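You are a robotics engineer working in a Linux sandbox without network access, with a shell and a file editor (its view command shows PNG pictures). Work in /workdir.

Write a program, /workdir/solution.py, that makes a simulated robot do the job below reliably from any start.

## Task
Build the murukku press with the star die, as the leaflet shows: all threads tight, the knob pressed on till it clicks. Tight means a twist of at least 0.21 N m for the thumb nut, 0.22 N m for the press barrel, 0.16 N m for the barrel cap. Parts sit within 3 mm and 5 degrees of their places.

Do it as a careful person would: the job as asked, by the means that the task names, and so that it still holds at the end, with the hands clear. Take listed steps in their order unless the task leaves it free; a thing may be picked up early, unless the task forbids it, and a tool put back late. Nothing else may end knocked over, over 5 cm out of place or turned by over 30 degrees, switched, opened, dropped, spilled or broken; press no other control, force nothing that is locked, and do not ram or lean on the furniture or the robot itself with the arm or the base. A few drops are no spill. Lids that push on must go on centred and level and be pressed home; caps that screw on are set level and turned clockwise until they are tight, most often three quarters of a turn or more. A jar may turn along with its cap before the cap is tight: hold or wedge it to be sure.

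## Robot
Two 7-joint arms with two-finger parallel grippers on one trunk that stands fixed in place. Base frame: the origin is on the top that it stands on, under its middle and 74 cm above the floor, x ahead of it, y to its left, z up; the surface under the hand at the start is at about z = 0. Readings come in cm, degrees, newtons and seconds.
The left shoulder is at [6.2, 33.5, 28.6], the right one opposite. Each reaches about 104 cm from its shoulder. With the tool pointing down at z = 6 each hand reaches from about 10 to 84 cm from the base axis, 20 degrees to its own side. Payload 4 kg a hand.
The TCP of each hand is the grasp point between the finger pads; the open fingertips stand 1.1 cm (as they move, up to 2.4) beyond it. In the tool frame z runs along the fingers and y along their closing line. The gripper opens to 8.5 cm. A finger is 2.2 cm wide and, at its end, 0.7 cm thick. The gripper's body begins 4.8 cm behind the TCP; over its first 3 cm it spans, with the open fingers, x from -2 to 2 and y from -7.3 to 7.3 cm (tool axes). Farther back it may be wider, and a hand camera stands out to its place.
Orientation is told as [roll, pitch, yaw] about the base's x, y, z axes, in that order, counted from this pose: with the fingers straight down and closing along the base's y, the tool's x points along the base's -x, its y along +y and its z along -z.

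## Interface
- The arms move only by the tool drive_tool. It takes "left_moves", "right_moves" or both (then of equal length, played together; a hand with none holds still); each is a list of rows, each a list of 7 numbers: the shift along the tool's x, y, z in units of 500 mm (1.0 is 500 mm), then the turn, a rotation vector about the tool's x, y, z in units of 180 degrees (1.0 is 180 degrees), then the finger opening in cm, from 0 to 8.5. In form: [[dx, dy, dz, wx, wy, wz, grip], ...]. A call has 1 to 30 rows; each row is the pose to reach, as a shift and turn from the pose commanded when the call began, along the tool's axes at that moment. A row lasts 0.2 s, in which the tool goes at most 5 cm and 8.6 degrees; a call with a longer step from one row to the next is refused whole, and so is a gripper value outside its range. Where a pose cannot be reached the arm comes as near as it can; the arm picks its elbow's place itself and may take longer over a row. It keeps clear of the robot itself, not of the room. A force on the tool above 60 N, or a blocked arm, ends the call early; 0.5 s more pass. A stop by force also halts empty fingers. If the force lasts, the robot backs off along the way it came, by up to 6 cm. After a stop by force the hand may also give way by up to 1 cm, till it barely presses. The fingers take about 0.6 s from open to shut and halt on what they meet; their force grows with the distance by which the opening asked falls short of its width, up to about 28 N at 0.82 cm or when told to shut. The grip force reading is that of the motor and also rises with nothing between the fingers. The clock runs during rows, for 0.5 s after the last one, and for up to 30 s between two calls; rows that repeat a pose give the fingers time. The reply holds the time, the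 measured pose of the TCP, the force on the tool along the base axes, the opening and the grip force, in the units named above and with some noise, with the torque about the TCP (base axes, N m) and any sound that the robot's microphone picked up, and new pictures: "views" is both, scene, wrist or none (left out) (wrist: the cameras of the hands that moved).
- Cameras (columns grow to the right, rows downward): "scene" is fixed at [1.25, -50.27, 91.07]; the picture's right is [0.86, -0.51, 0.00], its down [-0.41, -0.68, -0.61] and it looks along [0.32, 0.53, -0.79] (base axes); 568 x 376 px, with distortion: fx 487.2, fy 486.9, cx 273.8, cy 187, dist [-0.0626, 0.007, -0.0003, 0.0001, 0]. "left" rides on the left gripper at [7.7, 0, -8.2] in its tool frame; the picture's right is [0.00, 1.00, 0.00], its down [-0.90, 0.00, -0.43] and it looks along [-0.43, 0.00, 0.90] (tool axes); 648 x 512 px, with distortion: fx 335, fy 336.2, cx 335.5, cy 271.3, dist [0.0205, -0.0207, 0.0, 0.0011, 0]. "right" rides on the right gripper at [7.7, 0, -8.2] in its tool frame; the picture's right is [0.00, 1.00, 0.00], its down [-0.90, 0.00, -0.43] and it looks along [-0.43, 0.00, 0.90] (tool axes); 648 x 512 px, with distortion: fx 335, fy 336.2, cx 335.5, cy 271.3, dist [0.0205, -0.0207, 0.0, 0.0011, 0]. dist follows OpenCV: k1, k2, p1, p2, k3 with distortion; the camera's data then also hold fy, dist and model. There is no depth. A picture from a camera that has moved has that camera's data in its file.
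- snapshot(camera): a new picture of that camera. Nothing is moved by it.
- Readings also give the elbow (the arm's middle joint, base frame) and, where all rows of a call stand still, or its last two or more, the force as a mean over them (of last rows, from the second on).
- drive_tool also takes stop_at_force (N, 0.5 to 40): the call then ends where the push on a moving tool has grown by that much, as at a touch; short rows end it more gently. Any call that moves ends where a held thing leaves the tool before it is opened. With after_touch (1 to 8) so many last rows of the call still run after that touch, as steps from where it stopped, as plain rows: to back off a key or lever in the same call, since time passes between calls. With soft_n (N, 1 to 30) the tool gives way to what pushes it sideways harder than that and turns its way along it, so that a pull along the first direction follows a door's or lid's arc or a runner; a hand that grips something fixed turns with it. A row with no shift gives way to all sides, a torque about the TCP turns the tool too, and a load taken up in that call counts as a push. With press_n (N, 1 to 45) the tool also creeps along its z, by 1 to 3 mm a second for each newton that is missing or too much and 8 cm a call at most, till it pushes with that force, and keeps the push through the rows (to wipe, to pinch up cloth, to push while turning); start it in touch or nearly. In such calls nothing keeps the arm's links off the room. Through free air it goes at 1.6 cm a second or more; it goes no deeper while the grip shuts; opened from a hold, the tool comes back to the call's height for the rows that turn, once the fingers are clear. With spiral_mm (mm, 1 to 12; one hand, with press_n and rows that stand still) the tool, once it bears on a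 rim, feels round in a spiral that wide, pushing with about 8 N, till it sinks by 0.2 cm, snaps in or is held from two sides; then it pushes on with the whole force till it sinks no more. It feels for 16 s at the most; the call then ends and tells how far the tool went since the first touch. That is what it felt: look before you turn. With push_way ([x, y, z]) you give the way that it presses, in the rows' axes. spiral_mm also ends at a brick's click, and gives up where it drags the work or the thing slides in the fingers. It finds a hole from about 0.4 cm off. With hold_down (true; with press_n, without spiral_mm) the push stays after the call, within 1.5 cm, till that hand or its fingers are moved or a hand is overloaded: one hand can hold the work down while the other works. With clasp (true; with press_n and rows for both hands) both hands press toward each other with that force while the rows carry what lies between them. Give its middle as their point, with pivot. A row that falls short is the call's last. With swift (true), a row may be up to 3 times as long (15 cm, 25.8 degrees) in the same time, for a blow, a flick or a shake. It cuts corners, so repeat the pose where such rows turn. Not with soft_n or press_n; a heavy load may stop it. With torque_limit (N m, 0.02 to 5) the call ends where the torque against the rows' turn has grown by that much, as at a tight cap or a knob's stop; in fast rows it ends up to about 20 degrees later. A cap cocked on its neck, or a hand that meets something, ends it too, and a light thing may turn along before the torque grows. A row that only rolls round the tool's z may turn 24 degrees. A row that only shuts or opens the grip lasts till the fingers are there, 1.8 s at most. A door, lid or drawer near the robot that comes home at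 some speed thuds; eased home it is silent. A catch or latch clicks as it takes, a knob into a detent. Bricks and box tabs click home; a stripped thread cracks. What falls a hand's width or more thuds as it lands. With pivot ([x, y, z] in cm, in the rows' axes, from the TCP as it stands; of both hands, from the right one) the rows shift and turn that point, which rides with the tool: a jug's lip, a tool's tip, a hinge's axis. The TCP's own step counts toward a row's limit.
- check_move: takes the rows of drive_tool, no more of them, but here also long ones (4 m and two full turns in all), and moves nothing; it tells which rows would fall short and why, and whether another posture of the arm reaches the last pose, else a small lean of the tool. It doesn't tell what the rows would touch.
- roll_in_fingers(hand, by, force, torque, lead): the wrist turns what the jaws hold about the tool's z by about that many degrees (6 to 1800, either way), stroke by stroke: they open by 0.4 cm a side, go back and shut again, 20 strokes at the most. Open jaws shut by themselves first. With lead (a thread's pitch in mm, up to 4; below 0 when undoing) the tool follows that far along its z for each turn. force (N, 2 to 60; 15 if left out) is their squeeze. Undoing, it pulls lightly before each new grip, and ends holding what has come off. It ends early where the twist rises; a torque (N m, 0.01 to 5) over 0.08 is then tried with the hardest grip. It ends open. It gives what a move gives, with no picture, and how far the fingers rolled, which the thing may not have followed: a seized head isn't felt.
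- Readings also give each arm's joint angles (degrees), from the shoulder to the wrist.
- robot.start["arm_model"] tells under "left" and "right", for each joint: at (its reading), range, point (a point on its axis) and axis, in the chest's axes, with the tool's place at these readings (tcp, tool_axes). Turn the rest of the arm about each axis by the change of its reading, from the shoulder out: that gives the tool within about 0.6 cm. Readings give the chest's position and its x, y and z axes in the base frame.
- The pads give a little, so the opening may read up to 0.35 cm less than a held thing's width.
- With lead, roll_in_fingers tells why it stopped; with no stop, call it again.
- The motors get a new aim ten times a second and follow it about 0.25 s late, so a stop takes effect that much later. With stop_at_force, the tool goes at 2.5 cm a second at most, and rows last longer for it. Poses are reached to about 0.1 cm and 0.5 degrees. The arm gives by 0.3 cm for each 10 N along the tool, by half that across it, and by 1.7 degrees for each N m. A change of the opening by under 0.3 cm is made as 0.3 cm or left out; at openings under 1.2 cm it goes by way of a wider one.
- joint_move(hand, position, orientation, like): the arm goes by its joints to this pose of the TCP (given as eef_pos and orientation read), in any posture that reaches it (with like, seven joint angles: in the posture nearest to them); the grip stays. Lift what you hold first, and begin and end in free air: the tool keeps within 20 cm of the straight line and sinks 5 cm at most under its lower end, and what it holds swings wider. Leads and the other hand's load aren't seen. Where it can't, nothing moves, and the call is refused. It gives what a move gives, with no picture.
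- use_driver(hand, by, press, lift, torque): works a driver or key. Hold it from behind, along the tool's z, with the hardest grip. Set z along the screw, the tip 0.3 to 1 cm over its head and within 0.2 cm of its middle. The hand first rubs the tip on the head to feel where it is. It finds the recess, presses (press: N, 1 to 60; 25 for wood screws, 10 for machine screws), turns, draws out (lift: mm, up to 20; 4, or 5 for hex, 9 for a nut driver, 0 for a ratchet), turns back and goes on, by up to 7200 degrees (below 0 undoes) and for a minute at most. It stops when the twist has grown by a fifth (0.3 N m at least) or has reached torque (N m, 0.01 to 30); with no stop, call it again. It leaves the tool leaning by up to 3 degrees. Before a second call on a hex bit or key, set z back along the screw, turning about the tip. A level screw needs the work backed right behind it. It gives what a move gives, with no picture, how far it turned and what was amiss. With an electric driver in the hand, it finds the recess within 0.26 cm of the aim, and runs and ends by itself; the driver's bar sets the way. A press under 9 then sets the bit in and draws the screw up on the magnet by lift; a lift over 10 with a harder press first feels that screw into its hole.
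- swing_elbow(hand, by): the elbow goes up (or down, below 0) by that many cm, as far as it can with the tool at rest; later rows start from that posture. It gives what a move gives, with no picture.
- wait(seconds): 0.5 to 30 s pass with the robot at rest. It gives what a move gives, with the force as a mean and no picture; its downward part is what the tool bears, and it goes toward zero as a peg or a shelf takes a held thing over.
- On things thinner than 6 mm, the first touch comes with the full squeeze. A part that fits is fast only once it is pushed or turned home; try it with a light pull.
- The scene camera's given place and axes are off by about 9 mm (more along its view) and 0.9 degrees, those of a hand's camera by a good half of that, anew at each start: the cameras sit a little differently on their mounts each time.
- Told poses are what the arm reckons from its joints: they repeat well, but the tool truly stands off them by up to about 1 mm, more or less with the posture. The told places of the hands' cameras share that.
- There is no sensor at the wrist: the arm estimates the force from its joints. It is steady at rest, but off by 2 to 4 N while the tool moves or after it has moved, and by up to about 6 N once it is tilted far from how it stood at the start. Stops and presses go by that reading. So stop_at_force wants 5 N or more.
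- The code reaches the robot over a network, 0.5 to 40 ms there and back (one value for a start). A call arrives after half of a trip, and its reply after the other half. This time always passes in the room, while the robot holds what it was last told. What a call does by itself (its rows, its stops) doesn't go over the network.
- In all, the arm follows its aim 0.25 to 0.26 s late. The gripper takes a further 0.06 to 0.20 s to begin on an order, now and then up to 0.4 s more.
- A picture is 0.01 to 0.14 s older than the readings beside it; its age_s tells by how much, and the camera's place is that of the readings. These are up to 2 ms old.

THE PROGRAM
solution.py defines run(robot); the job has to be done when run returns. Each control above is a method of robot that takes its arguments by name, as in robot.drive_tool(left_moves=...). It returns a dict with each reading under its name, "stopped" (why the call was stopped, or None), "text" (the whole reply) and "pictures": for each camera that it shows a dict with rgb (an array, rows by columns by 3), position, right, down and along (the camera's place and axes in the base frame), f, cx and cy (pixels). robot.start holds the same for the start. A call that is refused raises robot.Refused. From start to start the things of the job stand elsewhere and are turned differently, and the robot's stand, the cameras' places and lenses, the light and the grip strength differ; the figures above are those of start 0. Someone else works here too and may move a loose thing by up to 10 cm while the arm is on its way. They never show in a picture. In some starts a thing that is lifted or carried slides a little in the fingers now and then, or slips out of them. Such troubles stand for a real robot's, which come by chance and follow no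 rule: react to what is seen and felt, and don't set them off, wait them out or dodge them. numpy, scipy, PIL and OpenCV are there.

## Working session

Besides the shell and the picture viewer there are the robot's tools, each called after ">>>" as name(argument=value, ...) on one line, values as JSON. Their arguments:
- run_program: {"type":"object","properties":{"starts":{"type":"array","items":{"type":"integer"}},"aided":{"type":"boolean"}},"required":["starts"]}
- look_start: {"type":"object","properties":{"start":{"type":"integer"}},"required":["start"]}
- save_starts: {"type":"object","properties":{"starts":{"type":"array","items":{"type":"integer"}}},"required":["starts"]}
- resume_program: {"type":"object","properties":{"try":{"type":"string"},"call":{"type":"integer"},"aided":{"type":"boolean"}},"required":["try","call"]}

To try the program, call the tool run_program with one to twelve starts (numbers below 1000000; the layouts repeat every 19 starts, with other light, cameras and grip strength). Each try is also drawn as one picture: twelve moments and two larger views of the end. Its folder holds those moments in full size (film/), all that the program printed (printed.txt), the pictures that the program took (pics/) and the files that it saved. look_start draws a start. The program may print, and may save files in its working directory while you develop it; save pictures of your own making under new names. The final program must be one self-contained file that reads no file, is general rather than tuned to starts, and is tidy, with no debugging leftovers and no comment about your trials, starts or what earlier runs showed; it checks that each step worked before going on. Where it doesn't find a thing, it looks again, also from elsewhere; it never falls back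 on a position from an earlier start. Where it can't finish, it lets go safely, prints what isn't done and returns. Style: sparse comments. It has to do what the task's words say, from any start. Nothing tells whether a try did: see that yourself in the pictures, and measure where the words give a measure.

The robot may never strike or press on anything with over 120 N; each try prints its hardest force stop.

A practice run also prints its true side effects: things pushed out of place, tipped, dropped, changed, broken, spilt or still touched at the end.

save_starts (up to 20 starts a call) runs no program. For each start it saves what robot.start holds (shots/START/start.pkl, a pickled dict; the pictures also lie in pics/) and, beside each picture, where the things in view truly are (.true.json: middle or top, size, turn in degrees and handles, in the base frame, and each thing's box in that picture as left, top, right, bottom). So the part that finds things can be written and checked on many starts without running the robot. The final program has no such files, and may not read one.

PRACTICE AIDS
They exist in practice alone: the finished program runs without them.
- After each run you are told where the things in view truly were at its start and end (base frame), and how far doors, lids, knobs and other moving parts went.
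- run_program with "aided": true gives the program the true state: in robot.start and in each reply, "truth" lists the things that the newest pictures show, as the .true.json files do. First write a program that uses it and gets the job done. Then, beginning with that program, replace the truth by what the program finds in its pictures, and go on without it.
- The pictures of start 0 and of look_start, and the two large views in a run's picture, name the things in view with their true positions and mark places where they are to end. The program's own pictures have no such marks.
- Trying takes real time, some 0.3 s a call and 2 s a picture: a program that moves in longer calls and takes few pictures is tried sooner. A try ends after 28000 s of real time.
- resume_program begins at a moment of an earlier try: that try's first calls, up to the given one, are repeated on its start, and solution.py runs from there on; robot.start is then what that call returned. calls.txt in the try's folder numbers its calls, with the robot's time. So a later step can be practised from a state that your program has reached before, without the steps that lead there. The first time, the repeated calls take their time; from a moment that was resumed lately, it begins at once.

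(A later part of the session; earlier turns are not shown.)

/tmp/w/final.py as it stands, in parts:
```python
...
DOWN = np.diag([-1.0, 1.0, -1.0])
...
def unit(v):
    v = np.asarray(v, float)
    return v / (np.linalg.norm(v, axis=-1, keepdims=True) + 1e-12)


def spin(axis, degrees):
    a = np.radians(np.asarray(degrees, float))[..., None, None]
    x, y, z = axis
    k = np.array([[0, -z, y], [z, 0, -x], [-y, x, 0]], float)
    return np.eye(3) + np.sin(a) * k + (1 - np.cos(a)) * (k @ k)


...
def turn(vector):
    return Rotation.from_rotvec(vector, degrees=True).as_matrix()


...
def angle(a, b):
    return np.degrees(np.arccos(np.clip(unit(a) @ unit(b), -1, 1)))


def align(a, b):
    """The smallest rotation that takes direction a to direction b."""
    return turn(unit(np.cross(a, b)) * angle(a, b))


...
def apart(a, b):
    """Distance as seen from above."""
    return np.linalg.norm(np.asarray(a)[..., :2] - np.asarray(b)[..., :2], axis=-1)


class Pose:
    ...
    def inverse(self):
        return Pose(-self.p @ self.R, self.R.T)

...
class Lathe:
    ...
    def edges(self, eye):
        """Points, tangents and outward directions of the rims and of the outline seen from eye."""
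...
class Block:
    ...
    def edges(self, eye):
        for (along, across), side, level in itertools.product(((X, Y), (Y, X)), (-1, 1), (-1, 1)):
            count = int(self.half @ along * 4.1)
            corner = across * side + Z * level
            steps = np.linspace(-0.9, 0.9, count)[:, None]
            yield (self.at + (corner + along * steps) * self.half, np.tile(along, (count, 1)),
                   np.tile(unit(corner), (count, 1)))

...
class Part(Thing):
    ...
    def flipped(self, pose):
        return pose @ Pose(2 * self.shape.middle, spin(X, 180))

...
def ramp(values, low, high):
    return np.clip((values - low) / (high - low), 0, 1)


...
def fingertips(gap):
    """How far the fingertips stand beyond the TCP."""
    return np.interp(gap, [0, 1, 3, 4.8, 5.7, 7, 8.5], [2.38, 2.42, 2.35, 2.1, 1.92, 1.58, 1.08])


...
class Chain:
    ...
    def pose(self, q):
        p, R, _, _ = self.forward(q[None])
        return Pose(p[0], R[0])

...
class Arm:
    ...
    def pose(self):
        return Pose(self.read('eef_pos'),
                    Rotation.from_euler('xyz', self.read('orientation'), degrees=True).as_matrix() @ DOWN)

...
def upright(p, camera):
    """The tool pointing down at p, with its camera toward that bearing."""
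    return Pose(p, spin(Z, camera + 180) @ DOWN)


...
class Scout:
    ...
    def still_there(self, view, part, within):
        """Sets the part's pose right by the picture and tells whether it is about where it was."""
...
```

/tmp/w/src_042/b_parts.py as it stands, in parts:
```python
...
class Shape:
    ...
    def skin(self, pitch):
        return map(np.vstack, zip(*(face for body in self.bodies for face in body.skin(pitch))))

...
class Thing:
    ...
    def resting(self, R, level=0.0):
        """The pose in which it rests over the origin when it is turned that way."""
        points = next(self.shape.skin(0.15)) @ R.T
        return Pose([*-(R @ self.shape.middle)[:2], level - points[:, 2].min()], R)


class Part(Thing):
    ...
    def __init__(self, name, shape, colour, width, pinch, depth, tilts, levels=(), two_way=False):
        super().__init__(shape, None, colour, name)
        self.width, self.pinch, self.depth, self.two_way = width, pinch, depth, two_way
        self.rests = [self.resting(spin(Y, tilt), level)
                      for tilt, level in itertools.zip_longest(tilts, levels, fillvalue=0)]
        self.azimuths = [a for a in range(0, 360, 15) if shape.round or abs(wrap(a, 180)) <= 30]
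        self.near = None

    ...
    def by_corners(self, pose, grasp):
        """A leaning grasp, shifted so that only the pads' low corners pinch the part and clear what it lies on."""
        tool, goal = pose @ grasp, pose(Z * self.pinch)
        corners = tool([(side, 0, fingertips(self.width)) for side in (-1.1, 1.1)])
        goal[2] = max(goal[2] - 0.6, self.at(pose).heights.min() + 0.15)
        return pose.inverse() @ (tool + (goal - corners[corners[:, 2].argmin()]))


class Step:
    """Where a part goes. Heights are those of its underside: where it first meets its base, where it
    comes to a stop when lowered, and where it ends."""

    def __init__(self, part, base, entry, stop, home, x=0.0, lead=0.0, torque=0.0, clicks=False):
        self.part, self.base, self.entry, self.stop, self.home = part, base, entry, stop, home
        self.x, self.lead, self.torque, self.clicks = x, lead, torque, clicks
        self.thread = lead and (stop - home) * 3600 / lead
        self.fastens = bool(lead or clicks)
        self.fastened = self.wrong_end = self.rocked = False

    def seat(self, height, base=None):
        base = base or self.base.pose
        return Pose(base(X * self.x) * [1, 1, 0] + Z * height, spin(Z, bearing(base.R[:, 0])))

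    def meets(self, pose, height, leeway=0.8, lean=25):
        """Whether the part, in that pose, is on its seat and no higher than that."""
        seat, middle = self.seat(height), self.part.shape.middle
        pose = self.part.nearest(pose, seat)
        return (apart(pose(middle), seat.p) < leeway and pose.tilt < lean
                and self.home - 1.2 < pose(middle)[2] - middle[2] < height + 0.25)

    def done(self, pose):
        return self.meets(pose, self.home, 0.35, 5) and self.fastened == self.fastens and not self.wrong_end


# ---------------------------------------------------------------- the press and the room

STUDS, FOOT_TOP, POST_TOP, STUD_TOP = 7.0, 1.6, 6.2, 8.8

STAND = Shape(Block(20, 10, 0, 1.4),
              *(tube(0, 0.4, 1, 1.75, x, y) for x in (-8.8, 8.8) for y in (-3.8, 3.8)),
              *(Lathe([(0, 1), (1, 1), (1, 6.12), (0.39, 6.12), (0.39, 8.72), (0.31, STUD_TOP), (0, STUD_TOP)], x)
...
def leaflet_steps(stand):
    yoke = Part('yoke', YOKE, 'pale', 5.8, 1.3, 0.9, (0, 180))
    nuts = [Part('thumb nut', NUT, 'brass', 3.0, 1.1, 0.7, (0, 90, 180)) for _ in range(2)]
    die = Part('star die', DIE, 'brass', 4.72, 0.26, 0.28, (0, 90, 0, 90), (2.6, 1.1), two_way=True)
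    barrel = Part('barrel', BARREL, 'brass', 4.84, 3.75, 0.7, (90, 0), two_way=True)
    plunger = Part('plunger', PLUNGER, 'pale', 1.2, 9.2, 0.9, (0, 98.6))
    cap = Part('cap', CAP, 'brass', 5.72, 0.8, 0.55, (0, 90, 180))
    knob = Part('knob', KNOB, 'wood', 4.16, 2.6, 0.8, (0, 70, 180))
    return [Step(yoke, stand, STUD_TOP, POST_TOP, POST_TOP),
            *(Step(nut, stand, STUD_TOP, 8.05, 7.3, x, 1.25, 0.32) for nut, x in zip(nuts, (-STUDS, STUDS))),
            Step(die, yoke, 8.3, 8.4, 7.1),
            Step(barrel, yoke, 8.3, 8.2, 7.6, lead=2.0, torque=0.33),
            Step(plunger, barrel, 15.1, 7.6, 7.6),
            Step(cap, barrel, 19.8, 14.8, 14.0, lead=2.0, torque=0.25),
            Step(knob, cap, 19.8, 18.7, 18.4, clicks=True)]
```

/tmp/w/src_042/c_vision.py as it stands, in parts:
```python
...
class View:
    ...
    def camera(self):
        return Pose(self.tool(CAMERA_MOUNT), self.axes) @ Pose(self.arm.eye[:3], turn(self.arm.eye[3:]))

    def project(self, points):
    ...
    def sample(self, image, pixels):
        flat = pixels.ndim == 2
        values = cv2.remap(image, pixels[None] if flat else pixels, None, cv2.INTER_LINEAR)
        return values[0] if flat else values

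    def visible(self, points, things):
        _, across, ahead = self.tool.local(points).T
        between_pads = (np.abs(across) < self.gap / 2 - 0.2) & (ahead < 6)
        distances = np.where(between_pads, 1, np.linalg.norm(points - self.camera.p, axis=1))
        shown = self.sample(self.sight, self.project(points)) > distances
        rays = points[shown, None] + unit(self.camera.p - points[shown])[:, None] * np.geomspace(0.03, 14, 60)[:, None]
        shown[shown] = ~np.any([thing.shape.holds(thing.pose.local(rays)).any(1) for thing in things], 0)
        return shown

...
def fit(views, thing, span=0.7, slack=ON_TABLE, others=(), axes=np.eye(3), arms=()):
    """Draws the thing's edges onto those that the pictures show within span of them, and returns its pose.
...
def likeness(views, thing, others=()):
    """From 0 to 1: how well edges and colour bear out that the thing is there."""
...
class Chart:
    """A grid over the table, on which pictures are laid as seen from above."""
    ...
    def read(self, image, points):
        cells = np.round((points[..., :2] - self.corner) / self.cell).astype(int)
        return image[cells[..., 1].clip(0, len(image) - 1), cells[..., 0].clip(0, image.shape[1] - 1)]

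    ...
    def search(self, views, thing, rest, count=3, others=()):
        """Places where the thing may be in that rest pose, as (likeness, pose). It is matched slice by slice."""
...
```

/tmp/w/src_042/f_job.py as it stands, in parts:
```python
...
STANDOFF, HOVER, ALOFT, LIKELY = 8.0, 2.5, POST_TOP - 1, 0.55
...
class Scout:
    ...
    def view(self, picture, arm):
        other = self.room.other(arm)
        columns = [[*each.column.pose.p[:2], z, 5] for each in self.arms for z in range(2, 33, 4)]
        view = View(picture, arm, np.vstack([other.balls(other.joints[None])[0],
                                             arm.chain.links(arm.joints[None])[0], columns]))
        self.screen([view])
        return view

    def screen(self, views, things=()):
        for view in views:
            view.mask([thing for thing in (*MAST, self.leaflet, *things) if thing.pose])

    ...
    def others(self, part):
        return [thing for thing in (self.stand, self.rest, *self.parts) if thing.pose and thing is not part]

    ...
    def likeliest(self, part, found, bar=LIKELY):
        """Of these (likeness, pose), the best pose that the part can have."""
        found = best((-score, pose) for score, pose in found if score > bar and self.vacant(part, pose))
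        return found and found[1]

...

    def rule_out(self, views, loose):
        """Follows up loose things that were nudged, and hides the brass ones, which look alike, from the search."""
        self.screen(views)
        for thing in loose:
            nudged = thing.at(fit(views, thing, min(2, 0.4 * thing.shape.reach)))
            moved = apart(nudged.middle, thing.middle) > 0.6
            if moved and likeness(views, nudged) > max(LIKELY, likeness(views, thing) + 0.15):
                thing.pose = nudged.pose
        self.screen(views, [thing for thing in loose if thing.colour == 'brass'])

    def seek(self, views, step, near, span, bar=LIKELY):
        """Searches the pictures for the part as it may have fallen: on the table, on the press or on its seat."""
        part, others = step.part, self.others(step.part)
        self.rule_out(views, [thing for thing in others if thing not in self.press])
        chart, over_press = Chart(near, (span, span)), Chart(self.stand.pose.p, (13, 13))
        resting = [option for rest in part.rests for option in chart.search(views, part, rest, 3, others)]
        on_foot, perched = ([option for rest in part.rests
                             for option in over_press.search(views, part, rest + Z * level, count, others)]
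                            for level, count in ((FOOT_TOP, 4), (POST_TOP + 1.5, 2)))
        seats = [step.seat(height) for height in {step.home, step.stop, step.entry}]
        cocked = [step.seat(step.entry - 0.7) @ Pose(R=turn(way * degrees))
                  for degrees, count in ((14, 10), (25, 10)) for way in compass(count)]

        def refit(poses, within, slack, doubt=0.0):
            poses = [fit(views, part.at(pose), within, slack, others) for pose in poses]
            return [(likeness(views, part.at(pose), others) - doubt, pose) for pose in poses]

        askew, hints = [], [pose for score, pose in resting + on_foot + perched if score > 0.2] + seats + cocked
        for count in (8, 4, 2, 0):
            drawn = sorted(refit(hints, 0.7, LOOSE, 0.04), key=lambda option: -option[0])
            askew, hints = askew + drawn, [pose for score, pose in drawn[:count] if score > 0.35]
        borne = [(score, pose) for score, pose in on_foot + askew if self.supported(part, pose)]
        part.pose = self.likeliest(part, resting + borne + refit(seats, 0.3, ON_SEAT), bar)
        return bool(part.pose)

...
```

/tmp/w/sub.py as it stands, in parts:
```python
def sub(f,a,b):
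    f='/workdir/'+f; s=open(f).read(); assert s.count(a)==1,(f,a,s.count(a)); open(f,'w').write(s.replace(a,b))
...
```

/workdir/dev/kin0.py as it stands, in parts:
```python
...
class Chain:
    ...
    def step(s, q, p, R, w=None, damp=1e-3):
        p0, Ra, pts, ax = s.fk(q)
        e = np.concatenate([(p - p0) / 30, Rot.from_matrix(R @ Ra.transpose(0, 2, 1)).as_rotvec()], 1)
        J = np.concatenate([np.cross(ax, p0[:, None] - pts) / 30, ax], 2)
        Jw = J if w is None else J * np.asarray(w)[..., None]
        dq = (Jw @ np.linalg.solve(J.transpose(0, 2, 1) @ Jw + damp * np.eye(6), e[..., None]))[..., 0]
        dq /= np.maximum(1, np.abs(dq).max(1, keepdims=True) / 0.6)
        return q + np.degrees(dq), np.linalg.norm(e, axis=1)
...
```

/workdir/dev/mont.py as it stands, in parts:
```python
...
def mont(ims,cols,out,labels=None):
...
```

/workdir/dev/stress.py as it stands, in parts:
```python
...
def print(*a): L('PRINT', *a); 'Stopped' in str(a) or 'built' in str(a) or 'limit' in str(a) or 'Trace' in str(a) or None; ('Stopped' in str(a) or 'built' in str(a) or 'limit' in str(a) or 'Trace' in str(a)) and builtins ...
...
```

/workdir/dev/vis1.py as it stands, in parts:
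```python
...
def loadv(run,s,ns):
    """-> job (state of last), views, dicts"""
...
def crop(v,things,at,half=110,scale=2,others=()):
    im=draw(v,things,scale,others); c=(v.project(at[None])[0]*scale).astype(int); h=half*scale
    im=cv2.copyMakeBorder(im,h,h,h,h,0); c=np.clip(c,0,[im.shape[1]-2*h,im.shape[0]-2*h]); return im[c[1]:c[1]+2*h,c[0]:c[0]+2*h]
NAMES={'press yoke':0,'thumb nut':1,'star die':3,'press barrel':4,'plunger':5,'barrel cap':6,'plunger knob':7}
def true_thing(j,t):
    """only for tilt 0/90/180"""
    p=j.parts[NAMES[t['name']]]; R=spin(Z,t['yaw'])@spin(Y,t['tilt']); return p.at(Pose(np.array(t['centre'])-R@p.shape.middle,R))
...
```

View /workdir/my/a.jpg

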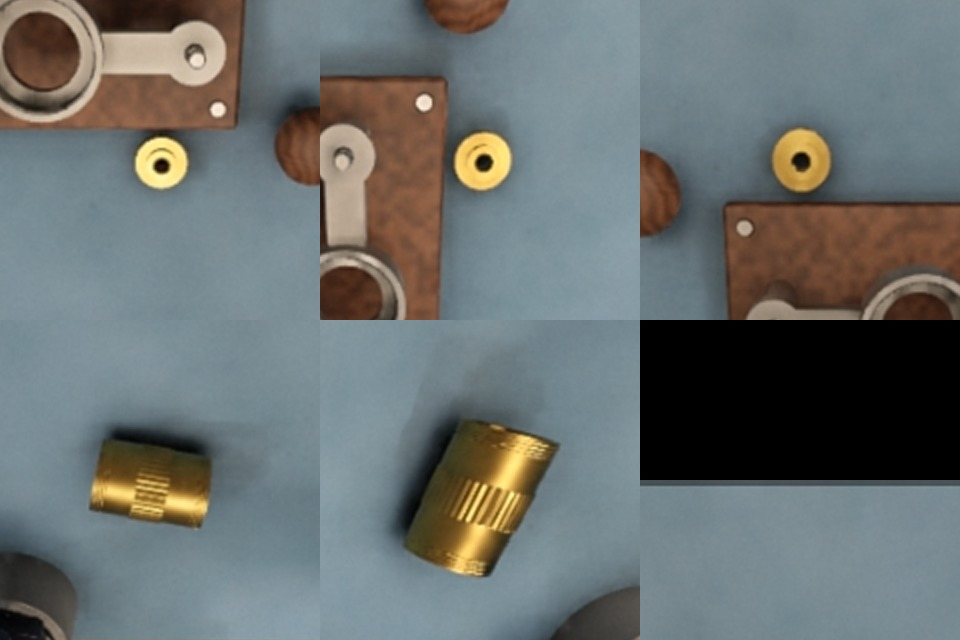

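```bash
cd /workdir; cat > /tmp/w/e.py <<'E'
exec(open('/workdir/dev/sub.py').read())
B,F='src/b_parts.py','src/f_job.py'
sub(B,"self.resting(spin(Y, tilt), level)","self.resting(spin(X, tilt), level)")
sub(B,"5.8, 1.3, 0.9, (0, 180))","5.8, 1.3, 0.9, (0, 90, 180))")
sub(B,"""        return pose.inverse() @ (tool + (goal - corners[corners[:, 2].argmin()]))
""","""        return pose.inverse() @ (tool + (goal - corners[corners[:, 2].argmin()]))

    def makeshifts(self, pose):
        \"\"\"Any pinch from above on two sides that face the pads, as (grasp, width), the firmer ones first.\"\"\"
        points, normals = self.shape.skin(0.15)
        sides = [spin(Y, lean) for lean in range(0, 360, 18)] + [spin(X, 90), spin(X, -90)]
        for azimuth, side in itertools.product(range(0, 360, 15), sides):
            R = spin(Z, azimuth) @ side @ DOWN
            if (pose.R @ R)[2, 2] > -0.85:
                continue
            (along, across, ahead), facing = ((points - self.shape.middle) @ R).T, normals @ R[:, 1]
            for shift, depth in itertools.product((0, -2, 2, -4.5, 4.5), (3, 2, 1, 0.5)):
                strip = np.abs(along - shift) < 1.1
                tips = ahead[strip].min(initial=20) + depth
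                between = strip & (ahead < tips)
                low, high = across[between].min(initial=20), across[between].max(initial=-20)
                firm = between & (ahead < tips - 0.3)
                if high - low < 7.6 and all((firm & (np.abs(across - pad) < 0.05) & (facing * way > 0.985)).any()
                                            for pad, way in ((low, -1), (high, 1))):
                    at = [shift, (low + high) / 2, tips - fingertips(high - low)]
                    yield Pose(self.shape.middle + R @ at, R), high - low

    def stance(self, R):
        \"\"\"How to set it down when it is turned that way. The yoke is leaned off its rim, to settle upright.\"\"\"
        tilt = angle(R[:, 2], Z)
        if not self.shape.round and 50 < tilt < 130:
            R = turn(unit(np.cross(R[:, 2], Z)) * (tilt - 50)) @ R
        return self.resting(R)

    def settled(self, pose):
        \"\"\"Where it ends when it is let go in that pose.\"\"\"
        if not 5 < pose.tilt < 55:
            return pose
        return Pose(pose(self.shape.middle) * [1, 1, 0]) @ self.resting(align(pose.axis, Z) @ pose.R)
""")
between(F,"    def rule_out(self, views, loose):","    def seek(","""    def rule_out(self, views, loose, chart):
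        \"\"\"Follows up loose things that were knocked away, and hides the brass ones, which look alike.\"\"\"
        self.screen(views)
        for thing in sorted(loose, key=lambda thing: -thing.shape.reach):
            score = likeness(views, thing)
            nudged = fit(views, thing, min(2, 0.4 * thing.shape.reach))
            found = [(likeness(views, thing.at(nudged)), nudged)] * int(apart(nudged.p, thing.pose.p) > 0.6)
            if score < 0.3 and thing in self.parts and sum(view.shows(thing.middle) for view in views) > 1:
                found += [option for rest in thing.rests for option in chart.search(views, thing, rest, 2)]
            thing.pose = self.likeliest(thing, found, max(LIKELY, score + 0.15)) or thing.pose
        self.screen(views, [thing for thing in loose if thing.colour == 'brass'])

""")
sub(F,"""        self.rule_out(views, [thing for thing in others if thing not in self.press])
        chart, over_press = Chart(near, (span, span)), Chart(self.stand.pose.p, (13, 13))
""","""        chart, over_press = Chart(near, (span, span)), Chart(self.stand.pose.p, (13, 13))
        self.rule_out(views, [thing for thing in others if thing not in self.press], chart)
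""")
sub(F,"((14, 10), (25, 10))","((14, 10), (25, 10), (38, 14), (52, 16))")
sub('src/c_vision.py',"    def visible(self, points, things):","""    def shows(self, point):
        return self.sample(self.sight, self.project(point[None]))[0] > np.linalg.norm(point - self.camera.p)

    def visible(self, points, things):""")
E
python3 /tmp/w/e.py; cat dev/ev_seek.py; export OMP_NUM_THREADS=1 OPENBLAS_NUM_THREADS=1; cat > dev/seek1.py <<'E'
"""python3 dev/seek1.py RUN START:LASTLOOK ...: replays the near seek that ended with that look"""
exec(open('/workdir/dev/vis1.py').read())
ims=[];labs=[]
for a in sys.argv[2:]:
    s,n=map(int,a.split(':')); j,vs,ds=loadv(int(sys.argv[1]),s,[n-2,n-1,n]); step=j.steps[ds[0]['step']]; part=step.part
    near=np.mean([v.tool.p for v in vs],0); t0=time.time(); was=[p.pose and p.middle for p in j.parts]
    r=j.seek(vs,step,near,25); T=[(t['centre'],t['tilt']) for d in ds for t in d['truth'] or [] if part.name[-3:] in t['name'][-4:] and 'noodle' not in t['name']]
    print(a,part.name,r,r and (part.middle,round(part.pose.tilt),round(likeness(vs,part,j.others(part)),2)),T[-2:],f'{time.time()-t0:.0f}s',[(p.name,w,p.middle) for p,w in zip(j.parts,was) if w is not None and p.pose and apart(w,p.middle)>.3])
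    for v in vs: ims.append(crop(v,[part],part.middle if r else near*[1,1,0],110,1,j.others(part))); labs.append(a)
mont(ims,6,'/workdir/my/a.jpg',labs)
E
python3 dev/seek1.py 42 116:17 119:22 121:25 125:82
```

```text
"""replays every logged seek (near-by stage) of the given runs"""
exec(open('/workdir/dev/vis1.py').read())
import re
from multiprocessing import Pool
cases=[]
for f in sorted(sum([glob.glob(f'/workdir/runs/{r}_start*/log.txt') for r in sys.argv[1:]],[])):
    run,s=int(f[14:17]),int(f[23:-8]); ns=[]; k=0
    for l in open(f):
        if re.match(r'look \d+ peer',l): ns.append(int(l.split()[1]))
        if l.startswith('seek') and ns: 
            k+=1
            if k<5: cases.append((run,s,ns,l.strip()[5:]))
            ns=[]
def one(c):
    run,s,ns,old=c; j,vs,ds=loadv(run,s,ns); k=ds[0]['step']; st=j.steps[k]; p=st.part; t=time.time()
    near=np.mean([v.tool(Z*27) for v in vs],0); before={x:x.pose for x in j.others(p)}
    tr=[(np.array(t['centre']),t['tilt']) for d in ds for t in d['truth'] or [] if NAMES.get(t['name'])==(1 if k==2 else k)]
    r=j.seek(vs,st,near,25); e=min([np.linalg.norm(c-p.middle) for c,_ in tr],default=-1) if r else None
    moved=[(x.name,(x.pose.p-P.p).round(1).tolist()) for x,P in before.items() if x.pose is not P]
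    sc=r and likeness(vs,p,j.others(p))
    if not r or e>.3 or moved or sc<.62: return f"{run} {s} {ns[0]} {p.name} {r} err {e and round(e,1)} {round(sc,2)} truth {tr[:1]} old {old} {moved} {time.time()-t:.0f}s"
with Pool(2) as P:
    R=P.map(one,cases,1); print(len(cases),'cases'); print('\n'.join(filter(None,R)))
116:17 yoke True (array([43.16, 16.18,  4.66]), 92, np.float64(0.87)) [([43.0, 16.2, 4.5], 90), ([43.0, 16.2, 4.5], 90)] 92s []
119:22 yoke True (array([ 42.9, -14.1,   4.5]), 90, np.float64(0.75)) [([42.9, -14.2, 4.5], 90), ([42.9, -14.2, 4.5], 90)] 78s []
121:25 thumb nut True (array([ 31.86, -15.72,   0.8 ]), 0, np.float64(0.88)) [([31.9, -15.7, 0.8], 180), ([39.0, -3.0, 8.9], 0)] 18s [('barrel', array([ 31.05, -15.1 ,   2.42]), array([ 13.66, -11.35,   2.46]))]
125:82 plunger True (array([35.23, -9.46, 18.75]), 47, np.float64(0.82)) [([35.2, -9.5, 18.7], 48), ([35.2, -9.5, 18.7], 48)] 28s []
```

View /workdir/my/a.jpg

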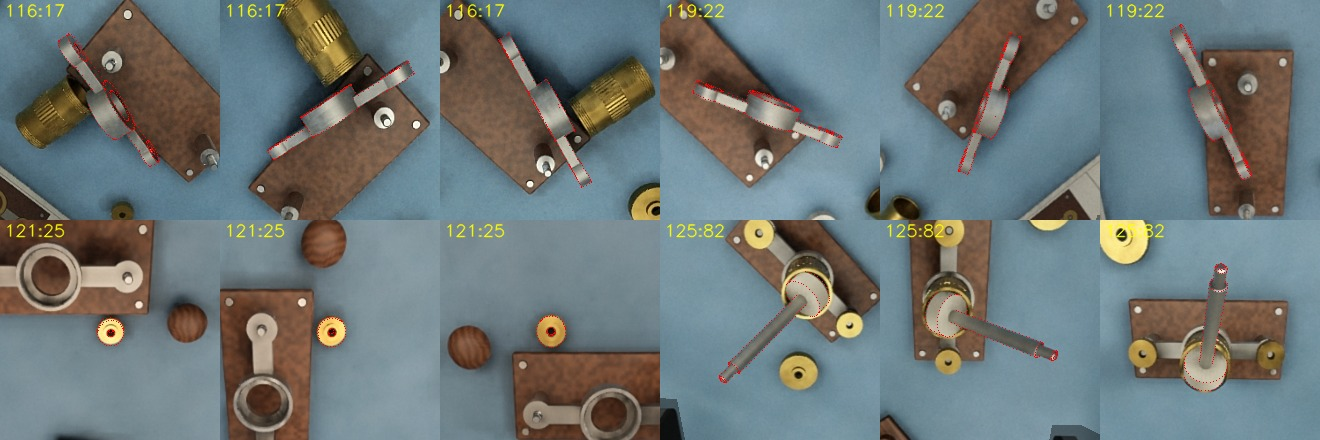

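```bash
cd /workdir; export OMP_NUM_THREADS=1 OPENBLAS_NUM_THREADS=1; cat > /tmp/w/a.py <<'E'
exec(open('/workdir/dev/vis1.py').read())
import re
from multiprocessing import Pool
cases=[]
for f in sorted(glob.glob('/workdir/runs/0[1-4]*_start*/log.txt')):
    run,s=int(f[14:17]),int(f[23:-8])
    if run<15: continue
    part=None
    for l in open(f):
        if l.startswith('====='): part=l.strip()[6:]
        m=re.match(r'look (\d+) (fetch|pick) (.*)',l)
        if m and part and 'nut' in part and ', 180)' in m[3]: cases.append((run,s,int(m[1]),m[2]))
print(len(cases))
def one(c):
    run,s,n,who=c; j,vs,ds=loadv(run,s,n); p=j.parts[ds[0]['step']]; v=vs[0]
    T=[t for t in ds[0]['truth'] if t['name']=='thumb nut' and t['tilt']==180]
    if not T or not p.pose or apart(T[0]['centre'],p.middle)>2: return
    T=true_thing(j,T[0]); o=j.others(p); believed=round(p.pose.tilt)
    a=likeness(vs,p.at(fit(vs,T,0.45,others=o)),o); b=likeness(vs,p.at(fit(vs,T.at(p.flipped(T.pose)),0.45,others=o)),o)
    p.pose=p.flipped(T.pose); r=j.still_there(v,p,.8)
    return f'{c} believed {believed} true {a:.2f} wrong {b:.2f}  from wrong -> {r} {p.pose and round(p.pose.tilt)}'
with Pool(2) as P: print('\n'.join(filter(None,P.map(one,cases[:60]))))
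E
python3 /tmp/w/a.py
```

```text
83
(15, 40, 22, 'fetch') believed 0 true 0.73 wrong 0.75  from wrong -> True 0
(15, 40, 23, 'pick') believed 0 true 0.75 wrong 0.40  from wrong -> False 180
(15, 40, 27, 'fetch') believed 0 true 0.88 wrong 0.70  from wrong -> False 180
(15, 40, 28, 'pick') believed 0 true 0.70 wrong 0.46  from wrong -> False 180
(15, 40, 32, 'fetch') believed 0 true 0.72 wrong 0.74  from wrong -> True 0
(15, 40, 33, 'pick') believed 0 true 0.74 wrong 0.40  from wrong -> False 180
(15, 40, 37, 'fetch') believed 0 true 0.85 wrong 0.69  from wrong -> False 180
(15, 40, 38, 'pick') believed 0 true 0.73 wrong 0.48  from wrong -> False 180
(15, 40, 43, 'fetch') believed 175 true 0.85 wrong 0.68  from wrong -> False 180
(15, 40, 44, 'pick') believed 175 true 0.73 wrong 0.30  from wrong -> False 180
(15, 56, 31, 'fetch') believed 0 true 0.88 wrong 0.63  from wrong -> False 180
(15, 56, 32, 'pick') believed 0 true 0.75 wrong 0.48  from wrong -> False 180
(15, 56, 45, 'fetch') believed 179 true 0.86 wrong 0.61  from wrong -> False 180
(15, 56, 46, 'pick') believed 179 true 0.74 wrong 0.47  from wrong -> False 180
(24, 75, 27, 'fetch') believed 0 true 0.83 wrong 0.74  from wrong -> True 0
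(24, 75, 28, 'pick') believed 0 true 0.68 wrong 0.46  from wrong -> False 180
(24, 75, 29, 'fetch') believed 180 true 0.80 wrong 0.73  from wrong -> True 0
(24, 75, 30, 'pick') believed 180 true 0.72 wrong 0.40  from wrong -> False 180
(24, 76, 33, 'fetch') believed 0 true 0.87 wrong 0.70  from wrong -> False 180
(24, 76, 34, 'fetch') believed 180 true 0.85 wrong 0.68  from wrong -> False 180
(24, 76, 35, 'pick') believed 180 true 0.78 wrong 0.41  from wrong -> False 180
(24, 76, 39, 'fetch') believed 0 true 0.80 wrong 0.71  from wrong -> True 0
(24, 76, 40, 'pick') believed 0 true 0.73 wrong 0.44  from wrong -> False 180
(24, 76, 41, 'fetch') believed 180 true 0.81 wrong 0.74  from wrong -> True 0
(24, 76, 42, 'pick') believed 180 true 0.70 wrong 0.44  from wrong -> False 180
(24, 78, 22, 'fetch') believed 0 true 0.71 wrong 0.75  from wrong -> True 0
(24, 78, 23, 'pick') believed 0 true 0.54 wrong 0.52  from wrong -> True 0
```

```bash
cd /workdir; export OMP_NUM_THREADS=1 OPENBLAS_NUM_THREADS=1; grep -n -E "^(look|seek|still|PRINT|=====|hold|tighten)" runs/024_start78/log.txt | sed -n 18,60p | cut -c1-200; cat > /tmp/w/a.py <<'E'
exec(open('/workdir/dev/vis1.py').read())
import re
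from multiprocessing import Pool
cases=[]
for f in sorted(glob.glob('/workdir/runs/0[1-4]*_start*/log.txt')):
    run,s=int(f[14:17]),int(f[23:-8])
    if run<15: continue
    part=None
    for l in open(f):
        if l.startswith('====='): part=l.strip()[6:]
        m=re.match(r'look (\d+) (pick) (.*)',l)
        if m and part and 'nut' in part and ', 180)' in m[3]: cases.append((run,s,int(m[1]),m[2]))
print(len(cases))
def one(c):
    run,s,n,who=c; j,vs,ds=loadv(run,s,n); p=j.parts[ds[0]['step']]; v=vs[0]
    T=[t for t in ds[0]['truth'] if t['name']=='thumb nut' and t['tilt']==180]
    if not T or not p.pose or apart(T[0]['centre'],p.middle)>2: return
    T=true_thing(j,T[0]); o=j.others(p); believed=round(p.pose.tilt)
    a=likeness(vs,p.at(fit(vs,T,0.45,others=o)),o); b=likeness(vs,p.at(fit(vs,T.at(p.flipped(T.pose)),0.45,others=o)),o)
    p.pose=p.flipped(T.pose); r=j.still_there(v,p,.8)
    return f'{c} believed {believed} true {a:.2f} wrong {b:.2f}  from wrong -> {r} {p.pose and round(p.pose.tilt)}'
with Pool(2) as P: print('\n'.join(filter(None,P.map(one,cases[12:]))))
j,vs,ds=loadv(24,78,[22,23]); T=true_thing(j,[t for t in ds[0]['truth'] if t['name']=='thumb nut' and t['tilt']==180][0]); p=j.parts[ds[0]['step']]
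mont([crop(v,x,T.middle,70,3) for v in vs for x in ([],[T.at(fit([v],T,.45))],[T.at(fit([v],T.at(p.flipped(T.pose)),.45))])],3,'my/a.jpg')
E
python3 /tmp/w/a.py
```

```text
53:look 15 lower [([38.9, 20.1, 12.4], 0)]
54:hold yoke [ 0.01 -0.01 -0.02] [-0.1  0.  -0.1] 0.86
61:look 16 confirm [([39.0, 20.0, 7.3], 0)]
63:===== thumb nut
65:look 17 fetch [([53.3, 27.1, 0.8], 0), ([25.7, 52.6, 0.8], 0)]
66:still_there True [53.33 27.07  0.79] 0 0.9
69:look 18 pick [([53.3, 27.1, 0.8], 0), ([25.7, 52.6, 0.8], 0)]
70:still_there True [53.34 27.08  0.8 ] 0 0.93
75:PRINT thumb nut: stopped (left hand): the held thing left the tool; the commanded pose is now the measured one
79:===== thumb nut
81:look 19 peer [([46.2, 18.8, 0.8], 180), ([25.7, 52.6, 0.8], 0)]
83:look 20 peer [([46.2, 18.8, 0.8], 180), ([25.7, 52.6, 0.8], 0)]
85:look 21 peer [([46.2, 18.8, 0.8], 180), ([25.7, 52.6, 0.8], 0)]
86:seek True [46.19 18.79  0.8 ] 0 0.88
88:look 22 fetch [([46.2, 18.8, 0.8], 180), ([25.7, 52.6, 0.8], 0)]
89:still_there True [46.25 18.79  0.8 ] 0 0.75
92:look 23 pick [([46.2, 18.8, 0.8], 180), ([25.7, 52.6, 0.8], 0)]
93:still_there True [46.21 18.73  0.79] 0 0.58
97:look 24 put_down [([52.0, 23.1, 4.1], 180), ([25.7, 52.6, 0.8], 0)]
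98:hold thumb nut [-0.22  0.01  0.29] [0.  2.  0.2] 0.8
106:look 25 fetch []
107:still_there False [51.96 23.03  0.8 ] 180 0.89
109:look 26 fetch []
110:still_there True [51.96 23.02  0.8 ] 180 0.89
113:look 27 pick []
114:still_there True [51.96 23.    0.79] 180 0.75
130:look 28 hand_over [([45.1, 0.1, 16.9], 90), ([25.7, 52.6, 0.8], 0)]
131:hold thumb nut [-0.08  0.    0.01] [ 0.1 -0.2  0. ] 0.71
151:look 29 lower [([38.9, 13.1, 12.0], 0), ([25.7, 52.6, 0.8], 0)]
152:hold thumb nut [ 0.06 -0.01  0.07] [ 0.  -1.3  0. ] 0.89
171:tighten True
174:look 30 confirm [([39.0, 13.0, 8.1], 0), ([25.7, 52.6, 0.8], 0)]
175:===== thumb nut
182:look 31 fetch [([39.0, 13.0, 8.1], 0), ([25.7, 52.6, 0.8], 0)]
183:still_there True [25.66 52.53  0.8 ] 0 0.88
186:look 32 pick [([39.0, 13.0, 8.1], 0), ([25.7, 52.6, 0.8], 0)]
187:still_there True [25.66 52.56  0.8 ] 0 0.88
193:look 33 lower [([39.0, 13.0, 8.1], 0), ([39.0, 27.0, 12.1], 0)]
194:hold thumb nut [-0.01 -0.02  0.01] [-0.1  0.4  0. ] 0.79
213:tighten True
216:look 34 confirm [([39.0, 13.0, 8.1], 0), ([39.0, 27.0, 8.1], 0)]
217:===== star die
219:look 35 fetch [([53.5, 40.0, 2.9], 0)]
18
(24, 78, 23, 'pick') believed 0 true 0.54 wrong 0.52  from wrong -> True 0
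(42, 125, 42, 'pick') believed 180 true 0.79 wrong 0.39  from wrong -> False 180
(42, 125, 53, 'pick') believed 180 true 0.75 wrong 0.50  from wrong -> True 0
(42, 126, 28, 'pick') believed 6 true 0.67 wrong 0.49  from wrong -> False 180
```

View /workdir/my/a.jpg

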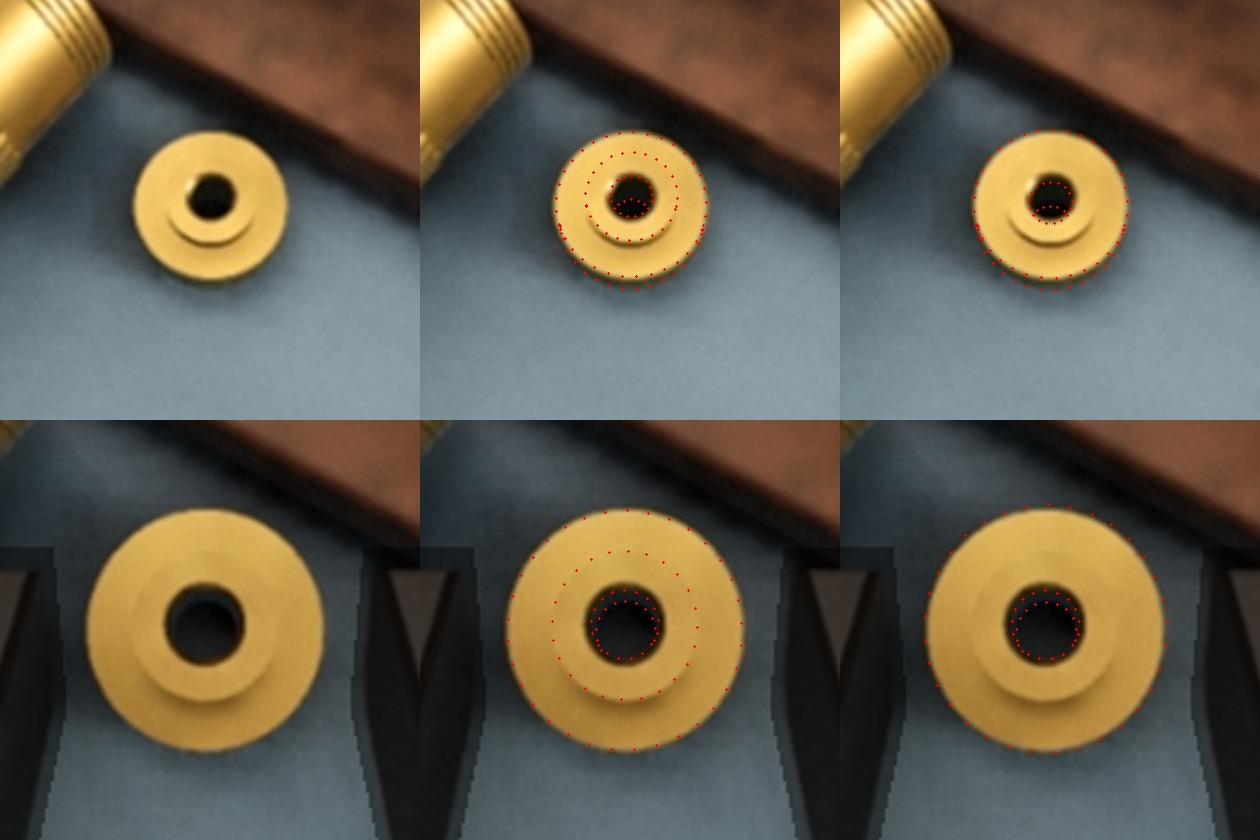

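```bash
cd /workdir; export OMP_NUM_THREADS=1 OPENBLAS_NUM_THREADS=1; cat > /tmp/w/a.py <<'E'
exec(open('/workdir/dev/vis1.py').read())
import re
from multiprocessing import Pool
cases=[]
for f in sorted(glob.glob('/workdir/runs/0[1-4]*_start*/log.txt')):
    run,s=int(f[14:17]),int(f[23:-8])
    if run<15: continue
    part=None
    for l in open(f):
        if l.startswith('====='): part=l.strip()[6:]
        m=re.match(r'look (\d+) (pick|fetch) (.*)',l)
        if m and part and part in('thumb nut','cap','yoke','knob') and (', 180)' in m[3] or (run in (24,28,33) and m[3]!='[]')): cases.append((run,s,int(m[1]),m[2]))
print(len(cases))
def sup(v,t,o):
    f=v.edges(t,o,3)
    if not f: return 0,0
    e=f[3]*ramp(np.abs(f[2]),2,.8); return e.sum(),len(e)
def one(c):
    run,s,n,who=c; j,vs,ds=loadv(run,s,n); p=j.parts[ds[0]['step']]; v=vs[0]
    T=[t for t in ds[0]['truth'] or [] if t['name'] in NAMES and j.parts[NAMES[t['name']]].shape is p.shape and t['tilt'] in(0,180) and p.pose and apart(t['centre'],p.middle)<2]
    if not T: return
    tilt=T[0]['tilt']; T=true_thing(j,T[0]); o=j.others(p)
    A=p.at(fit(vs,T,0.45,others=o)); B=p.at(fit(vs,T.at(p.flipped(A.pose)),0.45,others=o))
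    return c,p.name,tilt,likeness(vs,A,o),likeness(vs,B,o),sup(v,A,o),sup(v,B,o)
with Pool(2) as P: R=list(filter(None,P.map(one,cases)))
pickle.dump(R,open('/tmp/w/flip.pkl','wb'))
for name in ('thumb nut','cap','yoke','knob'):
  for who in('fetch','pick'):
    for tilt in(0,180):
        r=[x for x in R if x[1]==name and x[2]==tilt and x[0][3]==who]
        if r:
            d=np.sort([x[3]-x[4] for x in r]); e=np.sort([((x[5][0]-.3*x[5][1])-(x[6][0]-.3*x[6][1]))/max(x[5][1],x[6][1]) for x in r])
            print(name,who,tilt,len(r),'mean',d[:4],np.median(d).round(2),'sum',e[:4],np.median(e).round(2))
E
python3 /tmp/w/a.py
```

```text
546
thumb nut fetch 0 86 mean [0.26 0.29 0.3  0.3 ] 0.37 sum [0.1  0.13 0.15 0.15] 0.24
thumb nut fetch 180 16 mean [-0.05 -0.03 -0.01  0.  ] 0.1 sum [0.07 0.09 0.1  0.12] 0.21
thumb nut pick 0 82 mean [0.36 0.37 0.39 0.45] 0.58 sum [0.21 0.26 0.26 0.33] 0.44
thumb nut pick 180 15 mean [0.03 0.23 0.25 0.26] 0.28 sum [0.09 0.28 0.31 0.31] 0.33
cap fetch 0 54 mean [0.43 0.43 0.44 0.44] 0.5 sum [0.39 0.39 0.39 0.4 ] 0.46
cap fetch 180 3 mean [0.19 0.3  0.35] 0.3 sum [0.22 0.32 0.37] 0.32
cap pick 0 53 mean [0.4  0.42 0.43 0.45] 0.53 sum [0.36 0.37 0.39 0.4 ] 0.48
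cap pick 180 3 mean [0.3  0.31 0.34] 0.31 sum [0.32 0.33 0.35] 0.33
yoke fetch 0 42 mean [0.2  0.21 0.22 0.22] 0.3 sum [0.26 0.27 0.27 0.27] 0.33
yoke fetch 180 2 mean [0.43 0.44] 0.44 sum [0.35 0.35] 0.35
yoke pick 0 39 mean [0.33 0.33 0.33 0.34] 0.39 sum [0.36 0.36 0.37 0.37] 0.41
yoke pick 180 1 mean [0.42] 0.42 sum [0.36] 0.36
knob fetch 0 37 mean [0.43 0.49 0.49 0.51] 0.56 sum [0.14 0.14 0.19 0.19] 0.23
knob fetch 180 1 mean [0.45] 0.45 sum [0.55] 0.55
knob pick 0 37 mean [0.43 0.45 0.49 0.51] 0.58 sum [0.26 0.27 0.28 0.28] 0.35
knob pick 180 1 mean [0.25] 0.25 sum [0.32] 0.32
```

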